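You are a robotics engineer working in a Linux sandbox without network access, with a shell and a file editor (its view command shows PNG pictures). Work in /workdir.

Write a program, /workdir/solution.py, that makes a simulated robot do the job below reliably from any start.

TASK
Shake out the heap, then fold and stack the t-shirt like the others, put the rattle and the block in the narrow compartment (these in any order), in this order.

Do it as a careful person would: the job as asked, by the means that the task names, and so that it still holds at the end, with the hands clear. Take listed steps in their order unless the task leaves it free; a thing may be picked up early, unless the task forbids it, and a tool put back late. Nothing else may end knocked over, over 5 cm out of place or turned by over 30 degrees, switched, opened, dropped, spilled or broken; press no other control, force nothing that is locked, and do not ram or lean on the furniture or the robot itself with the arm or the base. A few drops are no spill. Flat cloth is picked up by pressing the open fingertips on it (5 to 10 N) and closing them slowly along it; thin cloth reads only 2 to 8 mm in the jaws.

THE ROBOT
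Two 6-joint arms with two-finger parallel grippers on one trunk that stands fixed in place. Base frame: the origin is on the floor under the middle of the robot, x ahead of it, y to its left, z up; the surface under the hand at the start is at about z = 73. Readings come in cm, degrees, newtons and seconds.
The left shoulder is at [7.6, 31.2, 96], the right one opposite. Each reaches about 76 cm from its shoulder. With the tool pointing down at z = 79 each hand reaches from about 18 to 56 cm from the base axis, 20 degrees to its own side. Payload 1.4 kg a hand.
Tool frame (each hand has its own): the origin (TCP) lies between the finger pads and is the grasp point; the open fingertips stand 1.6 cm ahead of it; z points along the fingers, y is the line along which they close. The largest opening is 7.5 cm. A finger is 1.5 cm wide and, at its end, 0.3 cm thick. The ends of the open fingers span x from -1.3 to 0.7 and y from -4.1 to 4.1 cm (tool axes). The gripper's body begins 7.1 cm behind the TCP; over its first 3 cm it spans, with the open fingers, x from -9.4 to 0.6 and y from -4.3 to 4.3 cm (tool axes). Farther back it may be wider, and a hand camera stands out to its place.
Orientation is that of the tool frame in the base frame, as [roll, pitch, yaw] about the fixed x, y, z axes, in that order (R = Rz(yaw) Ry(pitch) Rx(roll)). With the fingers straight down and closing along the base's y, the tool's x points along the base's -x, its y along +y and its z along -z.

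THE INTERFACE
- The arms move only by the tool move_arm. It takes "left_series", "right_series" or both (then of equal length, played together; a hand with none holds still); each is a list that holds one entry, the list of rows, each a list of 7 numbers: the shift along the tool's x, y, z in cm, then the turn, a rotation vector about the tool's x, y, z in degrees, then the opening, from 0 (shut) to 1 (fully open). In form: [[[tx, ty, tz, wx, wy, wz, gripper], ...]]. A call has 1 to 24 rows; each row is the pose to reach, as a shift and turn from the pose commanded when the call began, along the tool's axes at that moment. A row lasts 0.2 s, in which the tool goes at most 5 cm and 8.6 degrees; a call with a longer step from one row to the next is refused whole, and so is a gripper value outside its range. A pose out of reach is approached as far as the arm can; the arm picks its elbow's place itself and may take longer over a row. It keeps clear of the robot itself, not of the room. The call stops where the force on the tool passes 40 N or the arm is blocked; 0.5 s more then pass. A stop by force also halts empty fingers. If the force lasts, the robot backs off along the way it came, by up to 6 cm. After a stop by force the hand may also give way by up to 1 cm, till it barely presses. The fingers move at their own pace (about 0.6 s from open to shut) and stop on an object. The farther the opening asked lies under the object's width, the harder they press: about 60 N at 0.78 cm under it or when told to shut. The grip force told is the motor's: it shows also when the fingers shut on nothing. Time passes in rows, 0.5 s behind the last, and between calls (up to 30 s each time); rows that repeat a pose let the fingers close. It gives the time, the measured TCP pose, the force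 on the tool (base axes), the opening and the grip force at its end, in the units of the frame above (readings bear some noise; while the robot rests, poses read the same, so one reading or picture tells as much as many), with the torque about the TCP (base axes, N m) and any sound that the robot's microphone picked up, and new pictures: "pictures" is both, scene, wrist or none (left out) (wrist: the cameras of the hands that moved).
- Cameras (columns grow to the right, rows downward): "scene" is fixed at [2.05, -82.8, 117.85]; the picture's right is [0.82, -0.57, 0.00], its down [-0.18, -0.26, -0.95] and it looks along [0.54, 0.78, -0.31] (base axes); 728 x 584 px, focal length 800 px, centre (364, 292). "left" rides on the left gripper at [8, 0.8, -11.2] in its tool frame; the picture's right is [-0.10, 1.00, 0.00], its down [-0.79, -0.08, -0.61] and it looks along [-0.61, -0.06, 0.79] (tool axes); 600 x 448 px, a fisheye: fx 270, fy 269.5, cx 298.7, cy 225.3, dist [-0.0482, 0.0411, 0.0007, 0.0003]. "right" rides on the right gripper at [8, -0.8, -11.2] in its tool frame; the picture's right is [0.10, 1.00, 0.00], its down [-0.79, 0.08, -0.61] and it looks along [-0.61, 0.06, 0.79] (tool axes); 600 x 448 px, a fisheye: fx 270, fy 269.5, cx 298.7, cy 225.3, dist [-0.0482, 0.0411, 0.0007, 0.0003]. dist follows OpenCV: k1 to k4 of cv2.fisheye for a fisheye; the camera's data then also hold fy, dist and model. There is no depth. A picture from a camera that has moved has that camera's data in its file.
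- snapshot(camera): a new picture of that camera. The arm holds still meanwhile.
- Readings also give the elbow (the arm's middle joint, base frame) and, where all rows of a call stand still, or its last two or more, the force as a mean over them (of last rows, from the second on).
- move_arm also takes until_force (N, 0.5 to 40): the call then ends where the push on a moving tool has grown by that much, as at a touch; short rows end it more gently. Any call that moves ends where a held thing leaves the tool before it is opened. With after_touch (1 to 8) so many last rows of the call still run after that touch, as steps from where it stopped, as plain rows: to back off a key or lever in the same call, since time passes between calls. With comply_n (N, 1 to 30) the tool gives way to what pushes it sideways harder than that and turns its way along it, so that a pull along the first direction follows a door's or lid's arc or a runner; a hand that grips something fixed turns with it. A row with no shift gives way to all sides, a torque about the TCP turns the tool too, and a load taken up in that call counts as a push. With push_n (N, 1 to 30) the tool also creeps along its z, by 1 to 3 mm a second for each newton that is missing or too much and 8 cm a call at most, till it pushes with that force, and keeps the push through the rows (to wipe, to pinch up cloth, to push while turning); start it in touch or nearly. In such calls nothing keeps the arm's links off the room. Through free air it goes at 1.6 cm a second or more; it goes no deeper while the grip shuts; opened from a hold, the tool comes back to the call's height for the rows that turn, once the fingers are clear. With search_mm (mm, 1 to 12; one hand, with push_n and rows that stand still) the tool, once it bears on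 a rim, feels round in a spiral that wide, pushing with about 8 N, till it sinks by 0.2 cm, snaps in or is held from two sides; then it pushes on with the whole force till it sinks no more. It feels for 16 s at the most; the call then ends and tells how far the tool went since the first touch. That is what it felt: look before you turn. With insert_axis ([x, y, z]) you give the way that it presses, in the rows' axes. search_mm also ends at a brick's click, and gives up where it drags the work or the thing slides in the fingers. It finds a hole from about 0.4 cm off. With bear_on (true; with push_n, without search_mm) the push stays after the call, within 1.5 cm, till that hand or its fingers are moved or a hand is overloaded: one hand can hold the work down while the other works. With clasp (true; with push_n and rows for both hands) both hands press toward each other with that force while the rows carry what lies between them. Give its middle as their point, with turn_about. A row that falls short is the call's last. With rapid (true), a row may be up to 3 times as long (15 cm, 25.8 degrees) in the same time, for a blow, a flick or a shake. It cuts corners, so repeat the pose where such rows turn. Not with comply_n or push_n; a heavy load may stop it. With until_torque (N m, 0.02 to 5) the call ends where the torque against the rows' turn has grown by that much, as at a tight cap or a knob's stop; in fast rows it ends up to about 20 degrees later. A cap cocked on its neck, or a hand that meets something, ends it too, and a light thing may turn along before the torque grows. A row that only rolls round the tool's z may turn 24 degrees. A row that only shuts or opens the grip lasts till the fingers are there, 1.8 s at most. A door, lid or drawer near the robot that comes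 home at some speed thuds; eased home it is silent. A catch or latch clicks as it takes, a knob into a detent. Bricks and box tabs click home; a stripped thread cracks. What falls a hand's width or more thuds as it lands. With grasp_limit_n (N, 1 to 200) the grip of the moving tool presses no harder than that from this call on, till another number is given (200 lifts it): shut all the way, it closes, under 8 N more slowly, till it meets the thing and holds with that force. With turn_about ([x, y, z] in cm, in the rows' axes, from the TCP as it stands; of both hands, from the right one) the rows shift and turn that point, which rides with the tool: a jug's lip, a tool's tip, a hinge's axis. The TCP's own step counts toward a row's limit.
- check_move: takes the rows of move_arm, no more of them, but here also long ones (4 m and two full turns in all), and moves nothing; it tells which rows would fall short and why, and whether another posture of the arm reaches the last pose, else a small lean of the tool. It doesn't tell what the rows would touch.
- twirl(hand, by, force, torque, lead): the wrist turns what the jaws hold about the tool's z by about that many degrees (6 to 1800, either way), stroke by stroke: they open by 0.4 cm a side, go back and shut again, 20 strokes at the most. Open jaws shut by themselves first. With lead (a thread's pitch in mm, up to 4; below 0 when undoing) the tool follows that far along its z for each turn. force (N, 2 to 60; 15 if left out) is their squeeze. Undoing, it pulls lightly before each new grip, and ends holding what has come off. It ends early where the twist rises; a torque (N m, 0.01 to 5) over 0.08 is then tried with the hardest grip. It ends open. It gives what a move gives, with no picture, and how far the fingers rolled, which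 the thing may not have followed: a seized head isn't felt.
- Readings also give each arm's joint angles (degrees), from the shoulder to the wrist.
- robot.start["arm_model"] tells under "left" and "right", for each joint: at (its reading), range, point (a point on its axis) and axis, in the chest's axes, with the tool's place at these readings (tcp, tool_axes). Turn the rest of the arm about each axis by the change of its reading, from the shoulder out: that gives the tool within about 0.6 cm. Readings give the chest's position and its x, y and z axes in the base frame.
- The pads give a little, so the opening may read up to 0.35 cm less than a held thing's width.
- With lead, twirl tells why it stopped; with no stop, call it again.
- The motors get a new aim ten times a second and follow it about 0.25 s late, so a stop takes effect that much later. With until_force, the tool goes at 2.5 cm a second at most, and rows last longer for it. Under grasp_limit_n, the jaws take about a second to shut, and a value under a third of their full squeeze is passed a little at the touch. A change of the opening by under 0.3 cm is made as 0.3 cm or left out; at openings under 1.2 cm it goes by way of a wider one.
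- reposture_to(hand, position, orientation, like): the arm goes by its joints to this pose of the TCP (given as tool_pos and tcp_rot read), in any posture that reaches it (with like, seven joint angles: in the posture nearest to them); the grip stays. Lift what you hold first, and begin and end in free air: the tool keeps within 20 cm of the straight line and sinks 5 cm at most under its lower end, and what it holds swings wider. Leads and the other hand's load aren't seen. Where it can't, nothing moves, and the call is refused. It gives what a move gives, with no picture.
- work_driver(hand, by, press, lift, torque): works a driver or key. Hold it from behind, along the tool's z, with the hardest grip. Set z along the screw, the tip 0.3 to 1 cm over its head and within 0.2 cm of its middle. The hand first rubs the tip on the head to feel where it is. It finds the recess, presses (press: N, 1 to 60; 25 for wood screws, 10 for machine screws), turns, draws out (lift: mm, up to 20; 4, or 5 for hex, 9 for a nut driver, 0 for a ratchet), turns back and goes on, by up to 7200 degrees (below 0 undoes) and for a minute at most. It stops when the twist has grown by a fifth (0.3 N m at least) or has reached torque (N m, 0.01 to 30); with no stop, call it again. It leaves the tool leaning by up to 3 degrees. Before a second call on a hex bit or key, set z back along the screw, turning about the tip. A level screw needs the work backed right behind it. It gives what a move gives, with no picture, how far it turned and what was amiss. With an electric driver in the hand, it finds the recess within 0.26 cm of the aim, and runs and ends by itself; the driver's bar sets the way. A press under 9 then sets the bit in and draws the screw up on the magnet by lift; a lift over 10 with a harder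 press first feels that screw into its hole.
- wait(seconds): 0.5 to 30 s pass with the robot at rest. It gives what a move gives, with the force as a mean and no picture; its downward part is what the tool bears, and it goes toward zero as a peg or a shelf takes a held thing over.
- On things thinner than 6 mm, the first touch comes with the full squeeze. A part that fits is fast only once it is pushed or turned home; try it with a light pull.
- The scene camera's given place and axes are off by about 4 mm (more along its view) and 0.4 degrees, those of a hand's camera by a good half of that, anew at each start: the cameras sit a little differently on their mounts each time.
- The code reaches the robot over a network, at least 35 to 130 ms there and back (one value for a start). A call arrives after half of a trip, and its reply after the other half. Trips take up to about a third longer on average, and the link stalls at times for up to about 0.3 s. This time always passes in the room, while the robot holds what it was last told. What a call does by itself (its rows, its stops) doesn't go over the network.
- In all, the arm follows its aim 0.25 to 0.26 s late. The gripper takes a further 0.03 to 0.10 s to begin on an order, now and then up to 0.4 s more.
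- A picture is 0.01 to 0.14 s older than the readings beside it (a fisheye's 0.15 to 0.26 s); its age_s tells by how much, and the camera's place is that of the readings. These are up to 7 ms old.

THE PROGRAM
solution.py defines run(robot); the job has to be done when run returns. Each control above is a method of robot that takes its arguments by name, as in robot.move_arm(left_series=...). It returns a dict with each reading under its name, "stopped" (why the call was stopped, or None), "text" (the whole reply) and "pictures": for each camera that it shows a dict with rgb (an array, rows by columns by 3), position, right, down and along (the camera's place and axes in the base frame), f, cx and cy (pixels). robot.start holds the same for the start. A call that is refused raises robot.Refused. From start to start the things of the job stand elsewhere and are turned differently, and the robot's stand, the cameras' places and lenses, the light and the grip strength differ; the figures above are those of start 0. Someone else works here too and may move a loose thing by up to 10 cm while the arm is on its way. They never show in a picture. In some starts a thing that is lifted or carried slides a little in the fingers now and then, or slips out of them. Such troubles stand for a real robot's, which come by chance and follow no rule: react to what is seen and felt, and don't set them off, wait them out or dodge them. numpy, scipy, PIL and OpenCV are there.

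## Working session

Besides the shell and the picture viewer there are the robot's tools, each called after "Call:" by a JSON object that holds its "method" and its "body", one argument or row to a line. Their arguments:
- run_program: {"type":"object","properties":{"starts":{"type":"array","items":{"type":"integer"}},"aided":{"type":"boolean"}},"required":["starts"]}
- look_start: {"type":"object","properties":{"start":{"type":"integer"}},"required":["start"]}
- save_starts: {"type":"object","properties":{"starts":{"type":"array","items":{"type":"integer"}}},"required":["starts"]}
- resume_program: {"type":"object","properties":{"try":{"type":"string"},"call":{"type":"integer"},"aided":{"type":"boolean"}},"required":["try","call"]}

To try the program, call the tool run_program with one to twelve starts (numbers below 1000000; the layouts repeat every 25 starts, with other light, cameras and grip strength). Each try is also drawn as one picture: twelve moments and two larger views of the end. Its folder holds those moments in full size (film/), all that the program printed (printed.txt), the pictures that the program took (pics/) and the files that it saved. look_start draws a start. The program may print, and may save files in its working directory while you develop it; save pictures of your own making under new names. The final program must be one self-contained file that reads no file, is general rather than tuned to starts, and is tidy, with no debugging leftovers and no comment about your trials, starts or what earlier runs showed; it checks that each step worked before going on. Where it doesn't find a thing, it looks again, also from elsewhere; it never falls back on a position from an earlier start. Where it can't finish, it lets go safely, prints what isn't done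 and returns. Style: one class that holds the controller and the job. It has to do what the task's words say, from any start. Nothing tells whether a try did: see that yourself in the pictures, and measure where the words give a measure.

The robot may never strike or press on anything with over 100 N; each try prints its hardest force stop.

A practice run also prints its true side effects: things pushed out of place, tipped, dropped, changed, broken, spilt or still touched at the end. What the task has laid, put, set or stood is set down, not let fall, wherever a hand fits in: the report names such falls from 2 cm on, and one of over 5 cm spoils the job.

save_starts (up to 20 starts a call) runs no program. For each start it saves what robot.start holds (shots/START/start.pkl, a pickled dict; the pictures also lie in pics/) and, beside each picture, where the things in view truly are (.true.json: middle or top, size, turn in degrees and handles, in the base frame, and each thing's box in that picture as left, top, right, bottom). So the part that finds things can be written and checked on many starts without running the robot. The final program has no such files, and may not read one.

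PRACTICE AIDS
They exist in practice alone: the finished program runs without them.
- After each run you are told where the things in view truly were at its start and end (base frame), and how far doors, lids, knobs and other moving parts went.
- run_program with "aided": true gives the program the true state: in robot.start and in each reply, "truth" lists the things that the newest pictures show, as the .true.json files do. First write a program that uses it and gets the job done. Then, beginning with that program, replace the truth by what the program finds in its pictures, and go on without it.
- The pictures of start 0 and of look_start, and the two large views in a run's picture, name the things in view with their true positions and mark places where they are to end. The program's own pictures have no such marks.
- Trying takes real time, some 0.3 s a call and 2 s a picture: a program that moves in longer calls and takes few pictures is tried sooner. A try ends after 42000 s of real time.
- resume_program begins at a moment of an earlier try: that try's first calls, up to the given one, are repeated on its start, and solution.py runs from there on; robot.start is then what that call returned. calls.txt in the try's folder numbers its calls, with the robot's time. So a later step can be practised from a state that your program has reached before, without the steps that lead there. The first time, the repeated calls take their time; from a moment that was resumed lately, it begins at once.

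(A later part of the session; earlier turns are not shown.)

View /tmp/a.png

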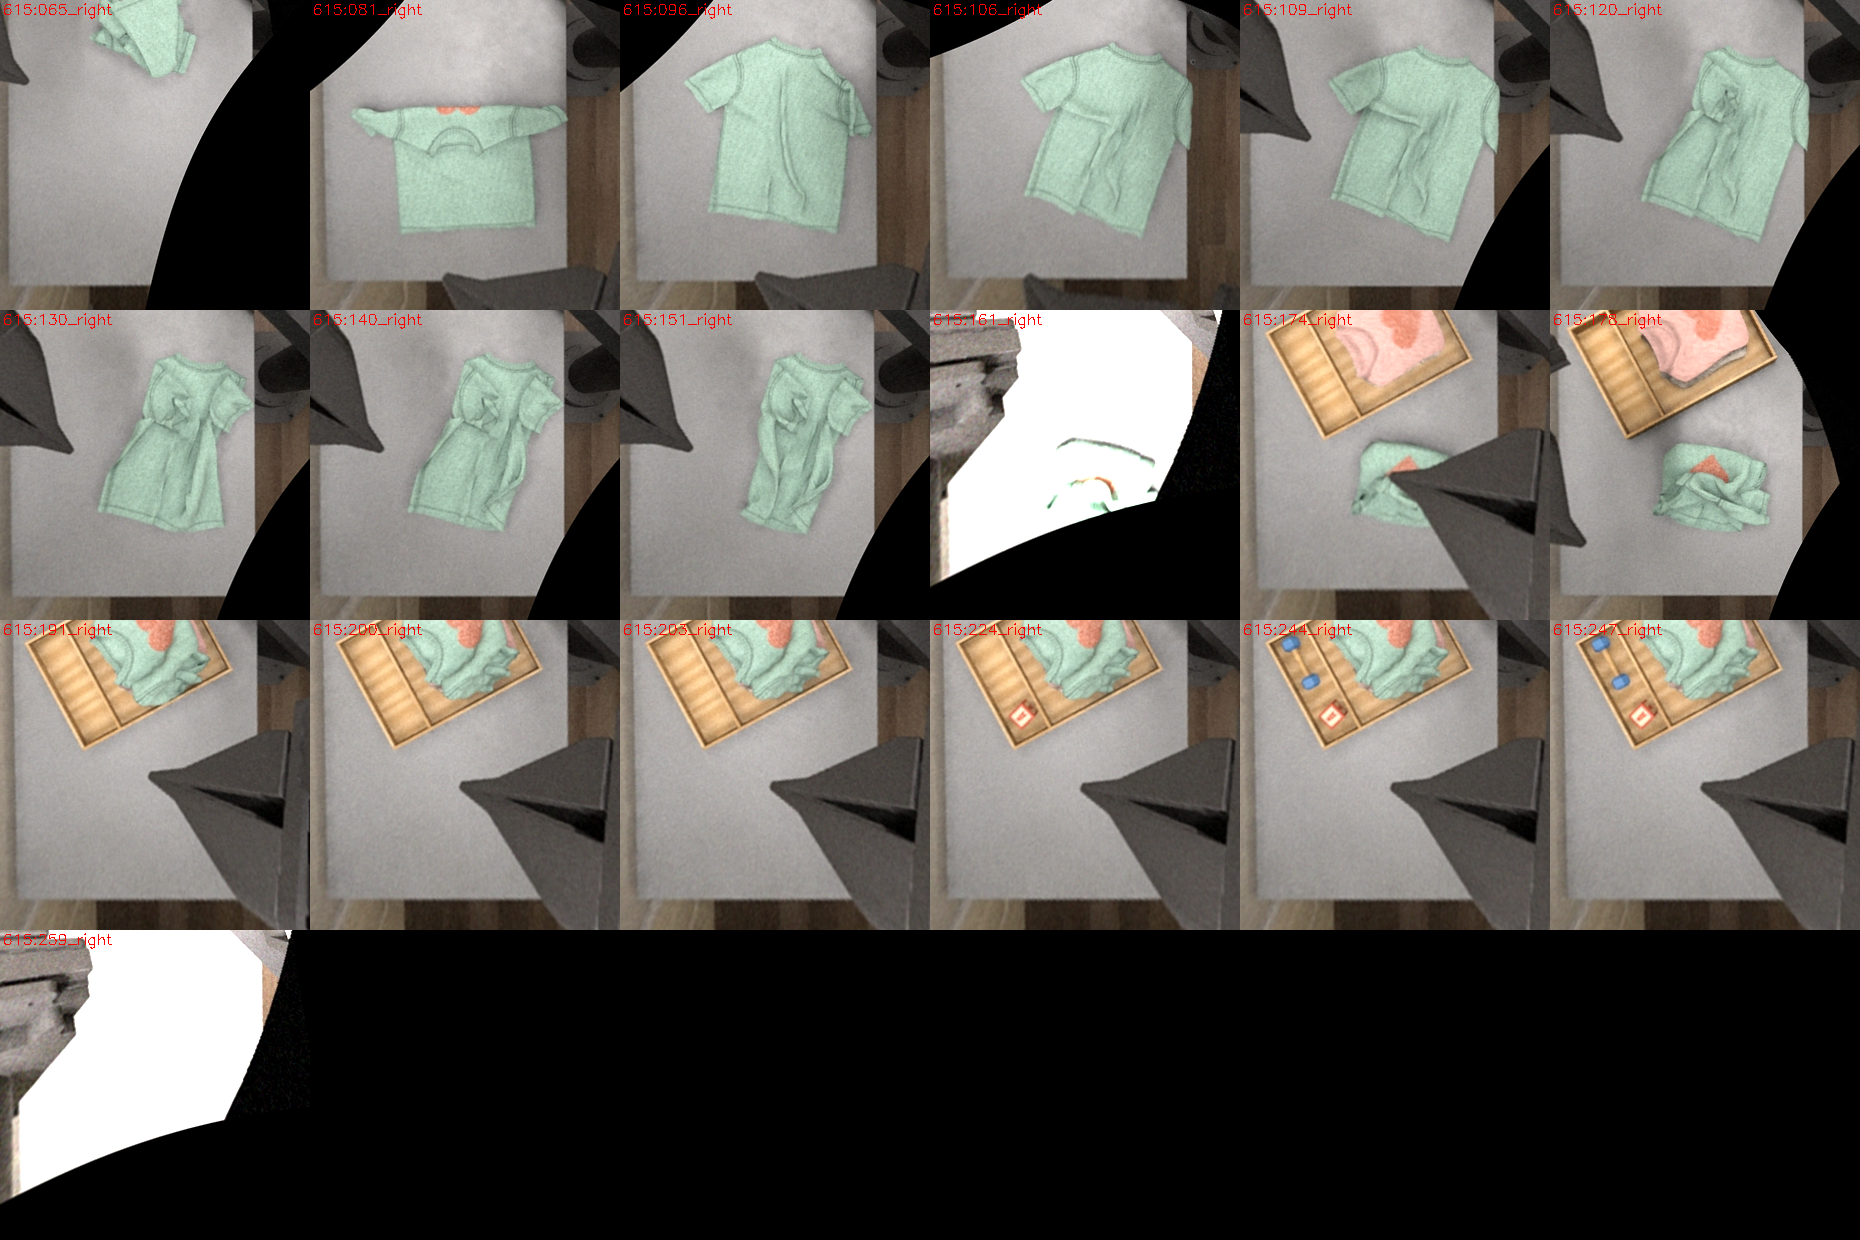

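View /tmp/b.png

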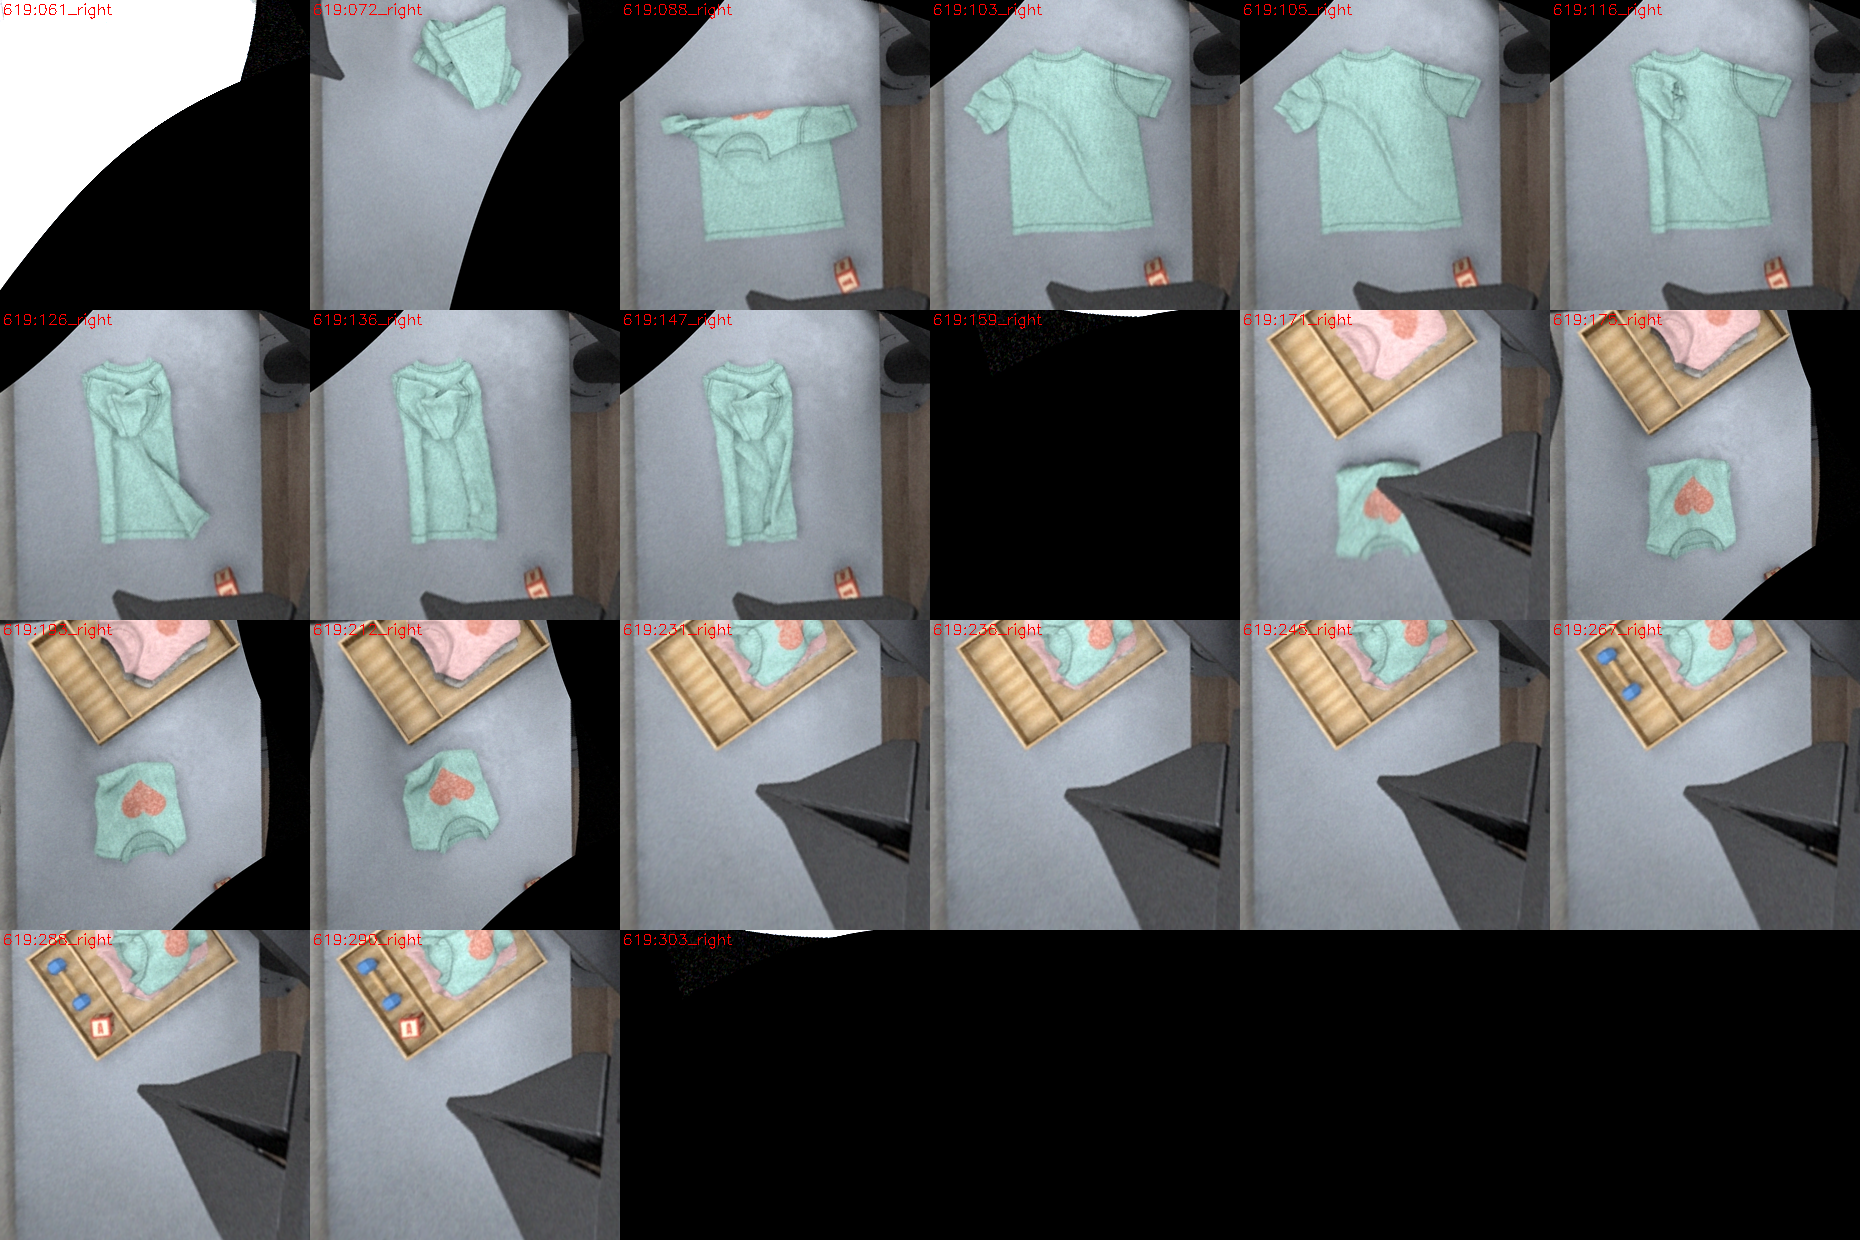

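```bash
cd /workdir/runs; ls 042_start619; sed -n '150,200p' 042_start619/calls.txt | cut -c1-220
```

```text
calls.txt
film
film.png
pics
printed.txt
solution.py
150 316.0 s move_arm
151 317.3 s move_arm
152 318.1 s move_arm
153 319.2 s move_arm
154 320.9 s move_arm
155 322.0 s move_arm
156 323.6 s move_arm
157 324.8 s move_arm
158 328.8 s move_arm
159 329.6 s move_arm
160 334.4 s move_arm
161 336.6 s move_arm
162 338.9 s move_arm
163 340.3 s move_arm
164 342.6 s move_arm
165 343.8 s move_arm
166 345.4 s move_arm
167 347.6 s move_arm
168 348.8 s move_arm
169 349.7 s move_arm
170 350.7 s move_arm
171 352.4 s move_arm
172 353.9 s move_arm
173 355.5 s move_arm
174 356.6 s move_arm
175 360.9 s move_arm
176 361.7 s move_arm
177 368.2 s move_arm
178 370.4 s move_arm
179 376.1 s move_arm
180 377.1 s move_arm
181 379.4 s move_arm
182 381.6 s move_arm
183 387.7 s move_arm
184 388.9 s move_arm
185 392.2 s move_arm
186 393.1 s move_arm
187 394.7 s move_arm
188 396.7 s move_arm
189 397.8 s move_arm
190 404.9 s move_arm
191 410.3 s move_arm
192 411.1 s move_arm
193 412.0 s move_arm
194 413.3 s move_arm
195 414.1 s move_arm
196 415.7 s move_arm
197 417.1 s move_arm
198 417.9 s move_arm
199 419.2 s move_arm
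200 420.0 s move_arm
```

```bash
cd /workdir/dev; cat s/p1.py | sed -n 1,330p
```

```text
"""Shake out, fold and stack a baby t-shirt, then put a rattle and a block in the tray.

Lengths are in cm and angles in degrees, in the base frame. A hand's pose is the
point between its fingertips together with the rotation matrix of its tool frame.
"""
from contextlib import suppress
from types import SimpleNamespace

import cv2
import numpy as np
from scipy.optimize import least_squares
from scipy.spatial.transform import Rotation

HANDS = ("left", "right")
SIDE = {"left": 1, "right": -1}
OTHER = {"left": "right", "right": "left"}
UP = np.array([0, 0, 1.0])
FAR = 999 * UP
DOWN = np.diag([-1.0, 1.0, -1.0])

# The robot. Points on a hand are given in tool axes, from its fingertips.
ROOT = {hand: np.array([6.0, 30.0 * SIDE[hand], 96.0]) for hand in HANDS}
JOINT_LOW = np.array([-145.0, -85, 5, -85, -84, -115])
JOINT_HIGH = np.array([145.0, 115, 170, 85, 84, 115])
FRICTION = np.array([0.12, 0.29, 0.16, 0.23, 0.2, 0.17])
TCP = np.array([0.3, 0, -1.6])
WRIST = np.array([-4.1, 0, -18.23])
FINGER_BALLS = np.array([[-2, 2.8, -5], [-2, -2.8, -5]])
HAND_BALLS = np.array([*FINGER_BALLS, [-8.1, 2.5, -8.9], [-8.1, -2.5, -8.9], [-4.1, 3.2, -10.6], [-4.1, -3.2, -10.6],
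                       [-4.1, 0, -14.1], [-4.1, 0, -18.6], [8.8, 0, -13.4]])
CAMERA_BALL = len(HAND_BALLS) - 1
BALL_RADII = np.array([1.8, 1.8, 1.3, 1.3, 2.2, 2.2, 3.2, 3.5, 1.5, 3.7, 4.5, 5, 5, 5, 5])
BEAM = (np.array([4.0, 0, 83]), np.eye(3), np.array([12.0, 44, 3]))
BEAM_OUTLINE = (BEAM[0], np.array([1.0, 0, 0]), 2 * BEAM[2])
JAWS = 7.5
NO_ROOM = 450

# The things. Flat sizes are (depth away from the robot, width).
TABLE_Z, RIM_Z, PILE_Z = 73.0, 75.6, 77.4
TABLE_SIZE = np.array([52.0, 120.0])
TRAY_SIZE = np.array([34.5, 25.0])
PILE_SIZE = np.array([19.9, 18.0])
PILE_IN_TRAY, COMPARTMENT_IN_TRAY = -4.9, 12.9
MIDDLE_Z = {"rattle": 74.6, "block": 74.9, "heap": 75.0, "pile": PILE_Z}
TOYS = {"rattle": SimpleNamespace(size=np.array([11.4, 3.8, 3.3]), opening=0.55, grip_z=73.4, width=1.2, place=3.9),
        "block": SimpleNamespace(size=np.array([3.8, 3.8, 3.8]), opening=0.9, grip_z=74.0, width=3.8, place=-6.4)}
HALF_SHIRT = np.array([(4.8, 0), (14.6, 0), (14.6, 8), (14.6, 16), (20, 22.8), (23, 29), (13, 35), (4.8, 38.5)])
SHIRT = np.vstack([HALF_SHIRT, HALF_SHIRT[::-1] * [-1, 1]])
COLLAR_OUTLINE = np.array([(0, 0.2), (2, 0.4), (3.5, 0.9), (4.5, 1.4), (5.5, 1.0), (7, 0.1)])
STROKES = [SimpleNamespace(start=(-2.8, 10), end=(-5, 39), z=74.05, opens=[(-6, 34.5), (-11, 31)]),
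           SimpleNamespace(start=(-2, 15), end=(21, 33.5), z=74.38, opens=[(11, 31), (17, 27)]),
           SimpleNamespace(start=(2, 21.5), end=(6.5, 38), z=74.05, opens=[(6, 34.5)]),
           SimpleNamespace(start=(0, 17), end=(-21, 33.5), z=74.38, opens=[(-16, 26)])]

# The plan view on which pictures are measured.
CELLS_PER_CM = 4
GRID = np.stack(np.meshgrid(np.arange(-40, 120, 1 / CELLS_PER_CM), np.arange(-120, 100, 1 / CELLS_PER_CM),
                            [0], indexing="ij"), -1)[:, :, 0].astype(np.float32)


def unit(v):
    return v / (np.linalg.norm(v, axis=-1, keepdims=True) + 1e-12)


def length(v):
    """Horizontal length."""
    return np.hypot(v[..., 0], v[..., 1])


def azimuth(v):
    return np.degrees(np.arctan2(v[..., 1], v[..., 0]))


def toward(angle):
    """Horizontal unit vector with this azimuth."""
    angle = np.radians(angle)
    return np.stack([np.cos(angle), np.sin(angle), 0 * angle], -1)


def left_of(v):
    return np.cross(UP, v)


def at(point, z):
    """The same point at another height."""
    return point * np.array([1, 1, 0]) + z * UP


def nearer(point, middle, radius):
    """The point, drawn level toward a middle till it lies within a radius of it."""
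    return point - unit(at(point - middle, 0)) * max(0, length(point - middle) - radius)


def wrap(angle, period=360):
    """An angle brought between plus and minus half a period."""
    return (angle + period / 2) % period - period / 2


def turn(axes, *angles):
    """Rotation matrices for turns about fixed axes, one after the other."""
    angles = np.stack(np.broadcast_arrays(*angles), -1)
    turns = Rotation.from_euler(axes, angles.reshape(-1, len(axes)), degrees=True)
    return turns.as_matrix().reshape(*angles.shape[:-1], 3, 3)


def about(vector):
    return Rotation.from_rotvec(vector, degrees=True).as_matrix()


def rotation_vector(matrix):
    return Rotation.from_matrix(matrix).as_rotvec(degrees=True)


def tool(yaw, lean, spin=0):
    """Fingers down, spun about themselves, then leaning toward the azimuth yaw."""
    return turn("zyz", spin, -np.asarray(lean), yaw) @ DOWN


def combinations(*choices):
    """All combinations of the choices, as one array for each of them."""
    return [axis.ravel() for axis in np.meshgrid(*choices, indexing="ij")]


def spot(frame, right, ahead, z=TABLE_Z):
    """A point given in a flat frame, which is a pair of origin and direction ahead."""
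    origin, along = frame
    return at(origin + np.asarray(ahead)[..., None] * along - np.asarray(right)[..., None] * left_of(along), z)


def within(frame, points):
    """How far points lie to the right and ahead in a flat frame."""
    origin, along = frame
    return (origin - points) @ left_of(along), (points - origin) @ along


def ring(middle, radius):
    """Eight points on a level circle."""
    return middle + radius * toward(np.arange(0, 360, 45))


def corners(middle, along, size):
    """Corners of a flat rectangle, in order round it."""
    return np.array([middle + (along * i * size[0] + left_of(along) * j * size[1]) / 2
                     for i, j in ((1, 1), (1, -1), (-1, -1), (-1, 1))])


def perimeter(polygon, count):
    """About so many points round a polygon."""
    return np.concatenate(np.linspace(polygon, np.roll(polygon, 1, 0), count // len(polygon), endpoint=False))


def outside(points, middle, along, size):
    """How far points lie outside a flat rectangle; negative inside it."""
    x = np.abs(((points - middle) * along).sum(-1)) - size[0] / 2
    y = np.abs(((points - middle) * left_of(along)).sum(-1)) - size[1] / 2
    return np.hypot(np.maximum(x, 0), np.maximum(y, 0)) + np.minimum(np.maximum(x, y), 0)


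def overlap(one, other):
    """How far two flat rectangles (middle, direction, size) reach into each other; negative if they are apart."""
    axes = np.broadcast_arrays(one[1], left_of(one[1]), other[1], left_of(other[1]))
    halves = np.r_[one[2][:2], other[2][:2]] / 2
    return np.min([sum(half * np.abs((side * axis).sum(-1)) for side, half in zip(axes, halves))
                   - np.abs(((one[0] - other[0]) * axis).sum(-1)) for axis in axes], 0)


def farthest(points, direction, band=0.5):
    """The middle of a shape's outermost end in a direction."""
    direction = unit(direction)
    reach = points @ direction
    middle = points[reach > reach.max() - band].mean(0)
    return middle + direction * (reach.max() - middle @ direction)


def strain(margins):
    """A cost that grows fast as any of the margins, in cm, runs out."""
    return np.exp(-np.array(margins) / 2).sum(0)


def hover(tips, rots):
    """Where a hand waits before a grip, with the thing in its camera's view."""
    return tips - 6 * rots[..., 2] + 4 * UP


def forward(q):
    """Pose of an ideal arm's hand, from the arm's root."""
    q2, q3, q4 = np.radians(np.cumsum(q[1:4]) - [0, 90, 180])
    out = 2 + 26.4 * np.sin(q2) + 24.5 * np.cos(q3) + 6 * np.sin(q3) - 7.4 * np.sin(q4)
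    up = 26.4 * np.cos(q2) - 24.5 * np.sin(q3) + 6 * np.cos(q3) - 7.4 * np.cos(q4)
    rot = turn("yz", np.degrees(q4), q[0]) @ turn("zx", q[5], q[4]) @ DOWN
    return toward(q[0]) * out + UP * up - rot @ WRIST, rot


def inverse(tips, rots):
    """Joint angles of an ideal arm for a stack of poses, and whether the arm is long enough."""
    wrist = tips + rots @ WRIST
    yaw = np.arctan2(wrist[:, 1], wrist[:, 0])
    c, s, m = np.cos(yaw)[:, None], np.sin(yaw)[:, None], rots @ DOWN
    out, side, up = c * m[:, 0] + s * m[:, 1], c * m[:, 1] - s * m[:, 0], m[:, 2]
    pitch = np.arctan2(out[:, 2], up[:, 2])
    roll, spin = np.arcsin(np.clip(-side[:, 2], -1, 1)), np.arctan2(side[:, 0], side[:, 1])
    r, z = length(wrist) - 2 + 7.4 * np.sin(pitch), wrist[:, 2] + 7.4 * np.cos(pitch)
    upper, lower = 26.4, np.hypot(24.5, 6)
    stretch = (r * r + z * z - upper ** 2 - lower ** 2) / (2 * upper * lower)
    bend = np.arccos(np.clip(stretch, -1, 1))
    q2 = np.arctan2(r, z) - np.arctan2(lower * np.sin(bend), upper + lower * np.cos(bend))
    q3 = bend + np.arctan2(6, 24.5)
    q = np.degrees(np.stack([yaw, q2, q3, wrap(pitch - q2 - q3 + np.pi, 2 * np.pi), roll, spin], 1))
    return q, (np.abs(stretch) < 0.945) & (length(wrist) > 11)


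def sag(q):
    """How far the joints give under the arm's weight, which their readings don't show."""
    q = np.radians(q.T)
    return np.array([0 * q[0], 0.7 * np.sin(q[1]), 0 * q[2], np.sin(q[1] + q[2] + q[3]),
                     -0.6 * np.sin(q[4]), 0 * q[5]]).T


def arm_balls(tips, rots, q):
    """Middles of the balls that cover a hand and its forearm, from the arm's root."""
    out, q2 = toward(q[:, 0]), np.radians(q[:, 1:2])
    pitch = np.radians(q[:, 1:4].sum(1, keepdims=True) - 180)
    wrist = tips + rots @ WRIST
    joint = wrist + 7.4 * (np.sin(pitch) * out + np.cos(pitch) * UP)
    motor = wrist + 5.3 * (np.cos(pitch) * out - np.sin(pitch) * UP)
    elbow = (2 + 26.4 * np.sin(q2)) * out + 26.4 * np.cos(q2) * UP
    hand = np.atleast_2d(tips)[:, None] + HAND_BALLS @ rots.transpose(0, 2, 1)
    arm = np.stack([motor, joint, (2 * joint + elbow) / 3, (joint + 2 * elbow) / 3, elbow, 0.6 * elbow], 1)
    return np.concatenate([hand, arm], 1)


def arms_gap(balls, others):
    """The least gap between two arms' balls."""
    squares = ((balls ** 2).sum(-1)[..., None] + (others ** 2).sum(-1)[..., None, :]
               - 2 * balls @ np.swapaxes(others, -1, -2))
    return (np.sqrt(np.abs(squares)) - BALL_RADII[:, None] - BALL_RADII).min((-2, -1))


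def lens(picture, angle):
    """Distance from a picture's centre, in focal lengths, at which a ray at this angle (rad) lands."""
    if "dist" not in picture:
        return np.tan(np.minimum(angle, 1.4))
    return angle * np.polyval([*picture["dist"][::-1], 1], angle * angle)


def to_pixels(picture, rays):
    """Where rays, given in a camera's axes, land in its picture."""
    off = length(rays) + 1e-9
    scale = picture["f"] * lens(picture, np.arctan2(off, rays[..., 2])) / off
    return (rays[..., :2] * scale[..., None] + [picture["cx"], picture["cy"]]).astype(np.float32)


def to_rays(picture, pixels):
    """The rays, in a camera's axes, that land on these pixels."""
    off = (pixels - np.array([picture["cx"], picture["cy"]])) / picture["f"]
    angles = np.linspace(0, 1.4, 200)
    angle = np.interp(length(off), lens(picture, angles), angles)[..., None]
    return np.concatenate([unit(off) * np.sin(angle), np.cos(angle)], -1)


def commonest(values, low, high):
    """The value between low and high around which most values lie."""
    counts, edges = np.histogram(values, 60, (low, high))
    return edges[np.convolve(counts, np.hanning(9), "same").argmax():][:2].mean()


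def morph(mask, operation, radius):
    disc = cv2.getStructuringElement(cv2.MORPH_ELLIPSE, (2 * radius + 1,) * 2)
    return cv2.morphologyEx(mask.astype(np.uint8), operation, disc) > 0


def outlines(mask):
    """The outlines of a mask's patches, the largest first."""
    found = cv2.findContours(mask.astype(np.uint8), cv2.RETR_EXTERNAL, cv2.CHAIN_APPROX_NONE)[0]
    return [outline[:, 0] for outline in sorted(found, key=cv2.contourArea, reverse=True)]


def filled(shape, patches):
    return cv2.drawContours(np.zeros(shape, np.uint8), patches, -1, 1, -1) > 0


def grown(seeds, mask):
    """The patches of a mask that hold a seed."""
    labels = cv2.connectedComponents(mask.astype(np.uint8))[1]
    return mask & np.isin(labels, labels[seeds & mask])


def centroid(outline):
    """Middle and area of a flat outline."""
    moments = cv2.moments(outline[:, :2].astype(np.float32))
    area = moments["m00"] + 1e-9
    return np.array([moments["m10"] / area, moments["m01"] / area, outline[0, 2]]), area


def fit_rectangle(evidence, size, around, angles):
    """Middle and direction of the rectangle, near a point, across whose edges evidence falls off most."""
    steps = np.arange(-0.85 * max(size), 0.85 * max(size), 1 / CELLS_PER_CM)
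    near = np.hypot(steps, steps[:, None]) < 0.3 * max(size)
    fits = []
    for angle in angles:
        along, across = toward(angle), toward(angle + 90)
        first = (around + steps[0] * (along + across) - GRID[0, 0]) * CELLS_PER_CM
        turned = cv2.warpAffine(evidence.astype(np.float32), np.c_[across, along, first][1::-1],
                                (len(steps),) * 2, flags=cv2.INTER_LINEAR | cv2.WARP_INVERSE_MAP)
        inner, exact, outer = (cv2.boxFilter(turned, -1, [int(side * CELLS_PER_CM) | 1 for side in size[::-1] + more],
                                             normalize=False, borderType=cv2.BORDER_CONSTANT) for more in (-6, 0, 6))
        score = cv2.GaussianBlur(2.05 * exact - inner - outer, (0, 0), 2) * near
        i, j = np.unravel_index(score.argmax(), score.shape)
        fits.append((score[i, j], at(around, 0) + steps[i] * along + steps[j] * across, along))
    return max(fits, key=lambda fit: fit[0])[1:]


class GiftPacker:
    """The controller and the job.

    A step that finds it has failed raises RuntimeError. Measuring a shape that isn't there raises
    ValueError or IndexError, which count as failures of the step in the same way.
    """

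    def __init__(self, robot):
        self.robot = robot
        self.troubles = RuntimeError, ValueError, IndexError, robot.Refused
        self.reading = robot.start
        self.aim = {hand: self.read_pose(hand) for hand in HANDS}
        self.aim_in_doubt = False
        self.opening = {hand: min(1.0, self.width(hand) / JAWS) for hand in HANDS}
        self.joint_error = {hand: np.zeros(6) for hand in HANDS}
        self.root = dict(ROOT)
        self.mount = {hand: self.camera_mount(hand) for hand in HANDS}
        self.glare = dict.fromkeys(HANDS, 0.0)
```

```bash
cd /workdir/dev; cat s/p1.py | sed -n 330,630p
```

```text
        self.glare = dict.fromkeys(HANDS, 0.0)
        self.table = None
        self.tray = None
        self.home = None
        self.heap = None
        self.toys = {}
        self.stacked = False
        self.deviations = turn("zxy", *combinations(range(-90, 91, 15), range(-45, 46, 15), range(-98, 43, 7)))

    # ---- The arms ----

    def read_pose(self, hand):
        """A hand's pose as the motors tell it."""
        rot = turn("xyz", *self.reading[hand + "_tcp_rot"])
        return self.reading[hand + "_tool_pos"] - rot @ TCP, rot

    def width(self, hand):
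        return self.reading[hand + "_grip_width"]

    def joints(self, hand, measured=False):
        """The joint readings for a hand's commanded pose, or for its measured one."""
        tip, rot = self.read_pose(hand) if measured else self.aim[hand]
        return inverse(tip - ROOT[hand], rot[None])[0][0]

    def pose(self, hand, q=None):
        """Where a hand truly is at these joint readings (by default, the commanded ones)."""
        q = self.joints(hand) if q is None else q
        tip, rot = forward(q + self.joint_error[hand] + sag(q))
        return tip + self.root[hand], rot

    def measured(self, hand):
        """Where a hand's fingertips truly are."""
        return self.pose(hand, self.joints(hand, measured=True))[0]

    def room(self, hand, tips, rots):
        """For a stack of true poses: joint readings, the arm's balls, and their clearance."""
        true_q, reached = inverse(tips - self.root[hand], rots)
        q = true_q - self.joint_error[hand] - sag(true_q)
        balls = self.root[hand] + arm_balls(tips - self.root[hand], rots, true_q)
        gap = balls[..., 2] - TABLE_Z - 0.5
        from_shoulder = np.linalg.norm(balls[:, CAMERA_BALL] - ROOT[hand], axis=1) - 11
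        gap[:, CAMERA_BALL] = np.minimum(gap[:, CAMERA_BALL], from_shoulder)
        boxes = [(*BEAM, 3.8)]
        if self.table is not None:
            gap = np.minimum(gap, self.from_wall(balls) - 1.0)
        if self.tray is not None:
            axes = turn("z", azimuth(self.tray[1]))
            boxes += [(spot(self.tray, 0, 0), axes, [*TRAY_SIZE / 2, 3.5], 0.7),
                      (spot(self.tray, 0, PILE_IN_TRAY), axes, [*PILE_SIZE / 2, 4.5 + 3.5 * self.stacked], 0.7)]
        boxes += [(middle, turn("z", azimuth(along)), TOYS[name].size / 2, 0.7)
                  for name, (middle, along) in self.toys.items()]
        for middle, axes, half, margin in boxes:
            beyond = np.maximum(np.abs((balls - middle) @ axes) - half, 0)
            gap = np.minimum(gap, np.linalg.norm(beyond, axis=2) - margin)
        reached &= np.all((q >= JOINT_LOW) & (q <= JOINT_HIGH), 1)
        return q, balls, np.where(reached, (gap - BALL_RADII)[:, len(FINGER_BALLS):].min(1), -99.0)

    def from_wall(self, points):
        """How far points lie in front of the wall behind the table."""
        return (self.table[0] - points) @ self.table[1] + TABLE_SIZE[0] / 2

    def balls(self, hand):
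        """The balls that cover an arm as it stands."""
        tip, rot = self.pose(hand)
        return self.room(hand, tip, rot[None])[1][0]

    def postures(self, hand, poses, others):
        """Joint readings and balls along poses, whose rotations may bend to stay in reach and clear."""
        last, total, trail = self.joints(hand)[None], np.zeros(1), []
        for (tip, rot), other in zip(poses, others):
            heading = turn("z", azimuth(tip - ROOT[hand]))
            rots = heading @ self.deviations @ (heading.T @ rot)
            q, balls, gap = self.room(hand, tip, rots)
            if gap.max() < -1.5:
                raise RuntimeError(f"the {hand} arm has no room at {np.round(tip)}")
            off = 3 - np.einsum("nij,ij->n", rots, rot)
            cost = off + 100 * np.minimum(gap, 0) ** 2 + np.minimum(arms_gap(balls, other) - 4, 0) ** 2 * 5
            if len(trail) == len(poses) - 1:
                cost += 20 * off + 20 * (off > 1e-6)
            best = np.argsort(cost)[:200]
            moves = total + 4 * (np.radians(q[best, None] - last) ** 2).sum(2)
            trail.append((q[best], balls[best], moves.argmin(1)))
            last, total = q[best], moves.min(1) + cost[best]
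        choice, chosen = total.argmin(), []
        for q, balls, before in reversed(trail):
            chosen.insert(0, (q[choice], balls[choice]))
            choice = before[choice]
        return [np.array(column) for column in zip(*chosen)]

    def send(self, rows, **options):
        """Command each hand's list of poses, as they are read. Returns whether all were reached."""
        count = len(next(iter(rows.values())))
        for first in range(0, count, 24):
            series = {}
            for hand, poses in rows.items():
                tip0, rot0 = self.aim[hand]
                series[hand + "_series"] = [[
                    np.r_[rot0.T @ (tip + rot @ TCP - tip0) - TCP, rotation_vector(rot0.T @ rot),
                          self.opening[hand]].tolist() for tip, rot in poses[first:first + 24]]]
            self.reading = self.robot.move_arm(**series, **options)
            short = {key.split()[0]: str(note) for key, note in self.reading.items() if "out of reach" in key}
            cut = self.reading["stopped"] or any("short by 0.0 cm" not in note for note in short.values())
            for hand, poses in rows.items():
                (tip, rot), read = poses[first:first + 24][-1], self.read_pose(hand)
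                kept = read[1] if hand in short else rot
                self.aim[hand] = read if cut else (tip + (rot - kept) @ TCP, kept)
            self.aim_in_doubt |= bool(cut or short)
            if self.reading["stopped"]:
                self.aim = {hand: self.read_pose(hand) for hand in HANDS}
                raise RuntimeError(f"a move was stopped: {self.reading['stopped']}")
            if cut:
                return False
        return True

    def drive(self, courses, step, swivel=8.0):
        """Go through joint readings, ahead of the joints' friction, by at most step cm and swivel degrees a row."""
        courses = {hand: np.vstack([self.joints(hand), q]) for hand, q in courses.items()}
        marks = np.arange(len(next(iter(courses.values()))))
        for q in courses.values():
            q[1:-1] += FRICTION * np.tanh(q[2:] - q[1:-1])

        def poses(hand, times):
            between = np.array([np.interp(times, marks, joint) for joint in courses[hand].T]).T
            heights = np.interp(times, marks, [forward(q)[0][2] for q in courses[hand]])
            return [(ROOT[hand] + at(tip, z), rot) for (tip, rot), z in zip(map(forward, between), heights)]

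        times, need = np.linspace(0, marks[-1], 6 * marks[-1] + 1), 1e-6
        for hand in courses:
            tips, rots = map(np.array, zip(*poses(hand, times)))
            swivels = rotation_vector(rots[1:] @ rots[:-1].transpose(0, 2, 1))
            need = np.maximum(need, np.linalg.norm([np.diff(tips, axis=0) / step, swivels / swivel], axis=2).max(0))
        rows = np.r_[0, np.cumsum(need)]
        times = np.interp(np.linspace(0, rows[-1], int(np.ceil(rows[-1])) + 1)[1:], rows, times)
        if not self.send({hand: poses(hand, times) for hand in courses}):
            if swivel < 3:
                raise RuntimeError("an arm could not follow its way")
            nearest = sum(np.abs(q - self.joints(hand)).sum(1) for hand, q in courses.items()).argmin()
            self.drive({hand: q[min(nearest + 1, marks[-1]):] for hand, q in courses.items()}, step * 0.6, swivel * 0.6)

    def trace(self, stations, step=4.5):
        """Move in straight lines through stations, each a dict of the hands' true poses."""
        last = {hand: self.pose(hand) for hand in stations[0]}
        dense = {hand: [] for hand in last}
        for station in stations:
            changes = {hand: (tip - last[hand][0], rotation_vector(rot @ last[hand][1].T))
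                       for hand, (tip, rot) in station.items()}
            count = 1 + int(max(np.linalg.norm([shift / 7, swivel / 25], axis=1).max()
                                for shift, swivel in changes.values()))
            for hand, (shift, swivel) in changes.items():
                dense[hand] += [(self.within_reach(hand, last[hand][0] + shift * t), about(swivel * t) @ last[hand][1])
                                for t in np.arange(1, count + 1) / count]
            last = station
        order = sorted(dense, key=lambda hand: -max(length(tip - ROOT[hand]) for tip, _ in dense[hand]))
        others = [self.balls(OTHER[order[0]]) + FAR * (len(order) - 1)] * len(dense[order[0]])
        courses = {}
        for hand in order + order[:len(order) - 1]:
            courses[hand], others = self.postures(hand, dense[hand], others)
        self.drive(courses, step)

    def within_reach(self, hand, tip, margin=2):
        """The nearest point that the hand gets to, with a margin to the wall."""
        if self.table is not None:
            tip = tip - self.table[1] * max(0, margin - self.from_wall(tip))
        return nearer(tip, self.root[hand], np.interp(tip[2], [74, 90, 105, 115], [72.5, 76, 76, 73.5]))

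    def ground(self, point, radius=0):
        """Height of the table, or of the pile if that lies within a radius of the point."""
        if self.tray is None or outside(point, *self.pile(), PILE_SIZE) > radius:
            return TABLE_Z
        return PILE_Z + 3 * self.stacked

    def pile(self):
        """The flat frame of the pile in the tray."""
        return spot(self.tray, 0, PILE_IN_TRAY), self.tray[1]

    def route(self, ends, lead, height):
        """Close stations between joint readings, over what lies between. With a lead, that side's hand goes first."""
        count = 3 * (1 + int((1 + abs(lead)) * max(np.abs(b - a).max() for a, b in ends.values()) / 18))
        stations = [{} for _ in range(count)]
        for hand, (a, b) in ends.items():
            start, end = self.pose(hand, a)[0], self.pose(hand, b)[0]
            clear = min(height, min(start[2], end[2]) + length(end - start))
            times = (1 + abs(lead)) * np.arange(1, count + 1) / count + min(0, lead * SIDE[hand])
            for station, t in zip(stations, np.clip(times, 0, 1)):
                tip, rot = self.pose(hand, a + (b - a) * t)
                if 0 < t < 1:
                    tip = self.within_reach(hand, at(tip, max(tip[2], clear, self.ground(tip, 12) + 5)), 8)
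                station[hand] = tip, rot
        return stations

    def apart(self, station):
        """The gap between the arms at a station; a hand that it doesn't name stays where it is."""
        poses = {hand: station.get(hand) or self.pose(hand) for hand in HANDS}
        return arms_gap(*(self.room(hand, tip, rot[None])[1][0] for hand, (tip, rot) in poses.items()))

    def travel(self, goals, height=91):
        """Go to poses in free air, joint by joint, with the timing that keeps the arms apart."""
        ends = {hand: (self.joints(hand), self.postures(hand, [goal], [self.balls(hand) + FAR])[0][0])
                for hand, goal in goals.items()}
        routes = []
        for lead in (0, 0.5, -0.5, 1, -1) if len(goals) == 2 else (0,):
            stations = self.route(ends, lead, height)
            routes.append((min(map(self.apart, stations)), stations[2::3]))
            if routes[-1][0] > min(8, self.apart({}), self.apart(stations[-1])) - 0.5:
                break
        self.trace(max(routes, key=lambda route: route[0])[1])
        if self.aim_in_doubt and any([self.regain(hand) for hand in goals]):
            self.trace([goals])

    def regain(self, hand):
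        """If a free hand isn't where it was sent, as may happen after a cut move, count on from where it is."""
        (tip, rot), read = self.aim[hand], self.read_pose(hand)
        astray = np.linalg.norm(read[0] - tip) > 1 or np.linalg.norm(rotation_vector(read[1] @ rot.T)) > 2
        if astray:
            self.aim[hand] = read
        return astray

    def ease(self, hand):
        """Back an arm away from whatever it has come too close to."""
        for _ in range(4):
            q = self.joints(hand) + np.stack(combinations(*[(0, -5, 5)] * 4, [0], [0]), 1)
            tips, rots = map(np.array, zip(*(self.pose(hand, joints) for joints in q)))
            _, balls, gap = self.room(hand, tips, rots)
            score = (np.minimum(arms_gap(balls, self.balls(OTHER[hand])), 7) + np.minimum(gap, 0.5)
                     + np.minimum(tips[:, 2] - tips[0, 2], 0) - 0.05 * np.linalg.norm(tips - tips[0], axis=1))
            if score.argmax() == 0:
                break
            self.drive({hand: q[[score.argmax()]]}, 2.5)

    def reach(self, goals):
        """Travel to goals, with a hand that has none out of the way."""
        idle = [hand for hand in HANDS
                if hand not in goals and np.linalg.norm(self.pose(hand)[0] - self.rest(hand)[0]) > 5]
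        if goals or idle:
            self.travel({**goals, **{hand: self.rest(hand) for hand in idle}})

    @staticmethod
    def rest(hand):
        """The pose in which a hand waits out of the way."""
        return ROOT[hand] + 22 * toward(25 * SIDE[hand]) + 7 * UP, tool(25 * SIDE[hand], 20)

    def shift(self, hands, *offsets, step=4.0):
        """Move hands through offsets from where they are, as far as possible without turning them."""
        poses = {hand: self.pose(hand) for hand in hands}
        self.trace([{hand: (tip + offset, rot) for hand, (tip, rot) in poses.items()} for offset in offsets], step)

    def jaws(self, hands, opening):
        """Open or shut the jaws where the hands stand."""
        self.opening.update({hand: opening for hand in hands})
        self.send({hand: [self.aim[hand]] for hand in hands})

    def settle(self, tips):
        """Make up for the soft joints, so that the fingertips rest where they should."""
        self.trace([{hand: (self.pose(hand)[0] + np.clip(tip - self.measured(hand), -1.2, 1.2), self.pose(hand)[1])
                     for hand, tip in tips.items()}])

    def crowding(self, hand, points, rots):
        """For each rotation, a cost that rises with a twisted wrist and with lack of room at the points."""
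        rooms = [self.room(hand, point, rots) for point in points]
        return 0.1 * np.abs(rooms[0][0][:, 5]) - 100 * np.minimum(np.min([gap for _, _, gap in rooms], 0), 0)

    def choose(self, options):
        """Given each hand's (points, rotations, costs), the best rotations with the arms apart, and their cost."""
        costs, rots, balls = [], [], []
        for hand, (points, candidates, cost) in options.items():
            cost = cost + self.crowding(hand, points, candidates)
            best = np.argsort(cost)[np.unique(np.geomspace(1, max(1, np.sum(cost < 400)), 200).astype(int)) - 1]
            costs.append(cost[best])
            rots.append(candidates[best])
            balls.append([self.room(hand, point[best] if point.ndim > 1 else point, candidates[best])[1]
                          for point in points])
        total = costs[0]
        if len(options) == 2:
            gap = np.min([arms_gap(mine[:, None], other) for mine, other in zip(*balls)], 0)
            total = costs[0][:, None] + costs[1] + 20 * np.maximum(4.5 - gap, 0) ** 2
        chosen = np.unravel_index(total.argmin(), total.shape)
        return {hand: candidates[i] for hand, candidates, i in zip(options, rots, chosen)}, total.min()

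    def bent(self, hand, points, rot, hinge):
        """Options for a hand that holds cloth: near a rotation, turning about the hinge rather than twisting it."""
        heading = turn("z", azimuth(points[0] - ROOT[hand]))
        turns = heading @ self.deviations @ heading.T
        twist = np.degrees(np.arccos(np.clip(turns @ hinge @ hinge, -1, 1)))
        return points, turns @ rot, twist ** 2 / 50 + 0.3 * np.linalg.norm(rotation_vector(turns), axis=1)

    @staticmethod
    def level(point, closing, slack, lean, outward=0 * UP):
        """Options for jaws that close level, about along the azimuth closing, with their middle outward of a point."""
        side, off, leans = combinations((90, -90), range(-slack, slack + 1, 5), range(-30, 51, 4))
        rots = tool(closing + side + off, leans)
        tips = point + rots[:, :, 1] * (rots[:, :, 1] @ outward)[:, None]
        cost = 0.5 * np.abs(leans - lean) + 10 * np.maximum(leans - 42, 0) + 60 * (off / max(slack, 1)) ** 2
        return [tips, tips + 7.3 * UP], rots, cost
```

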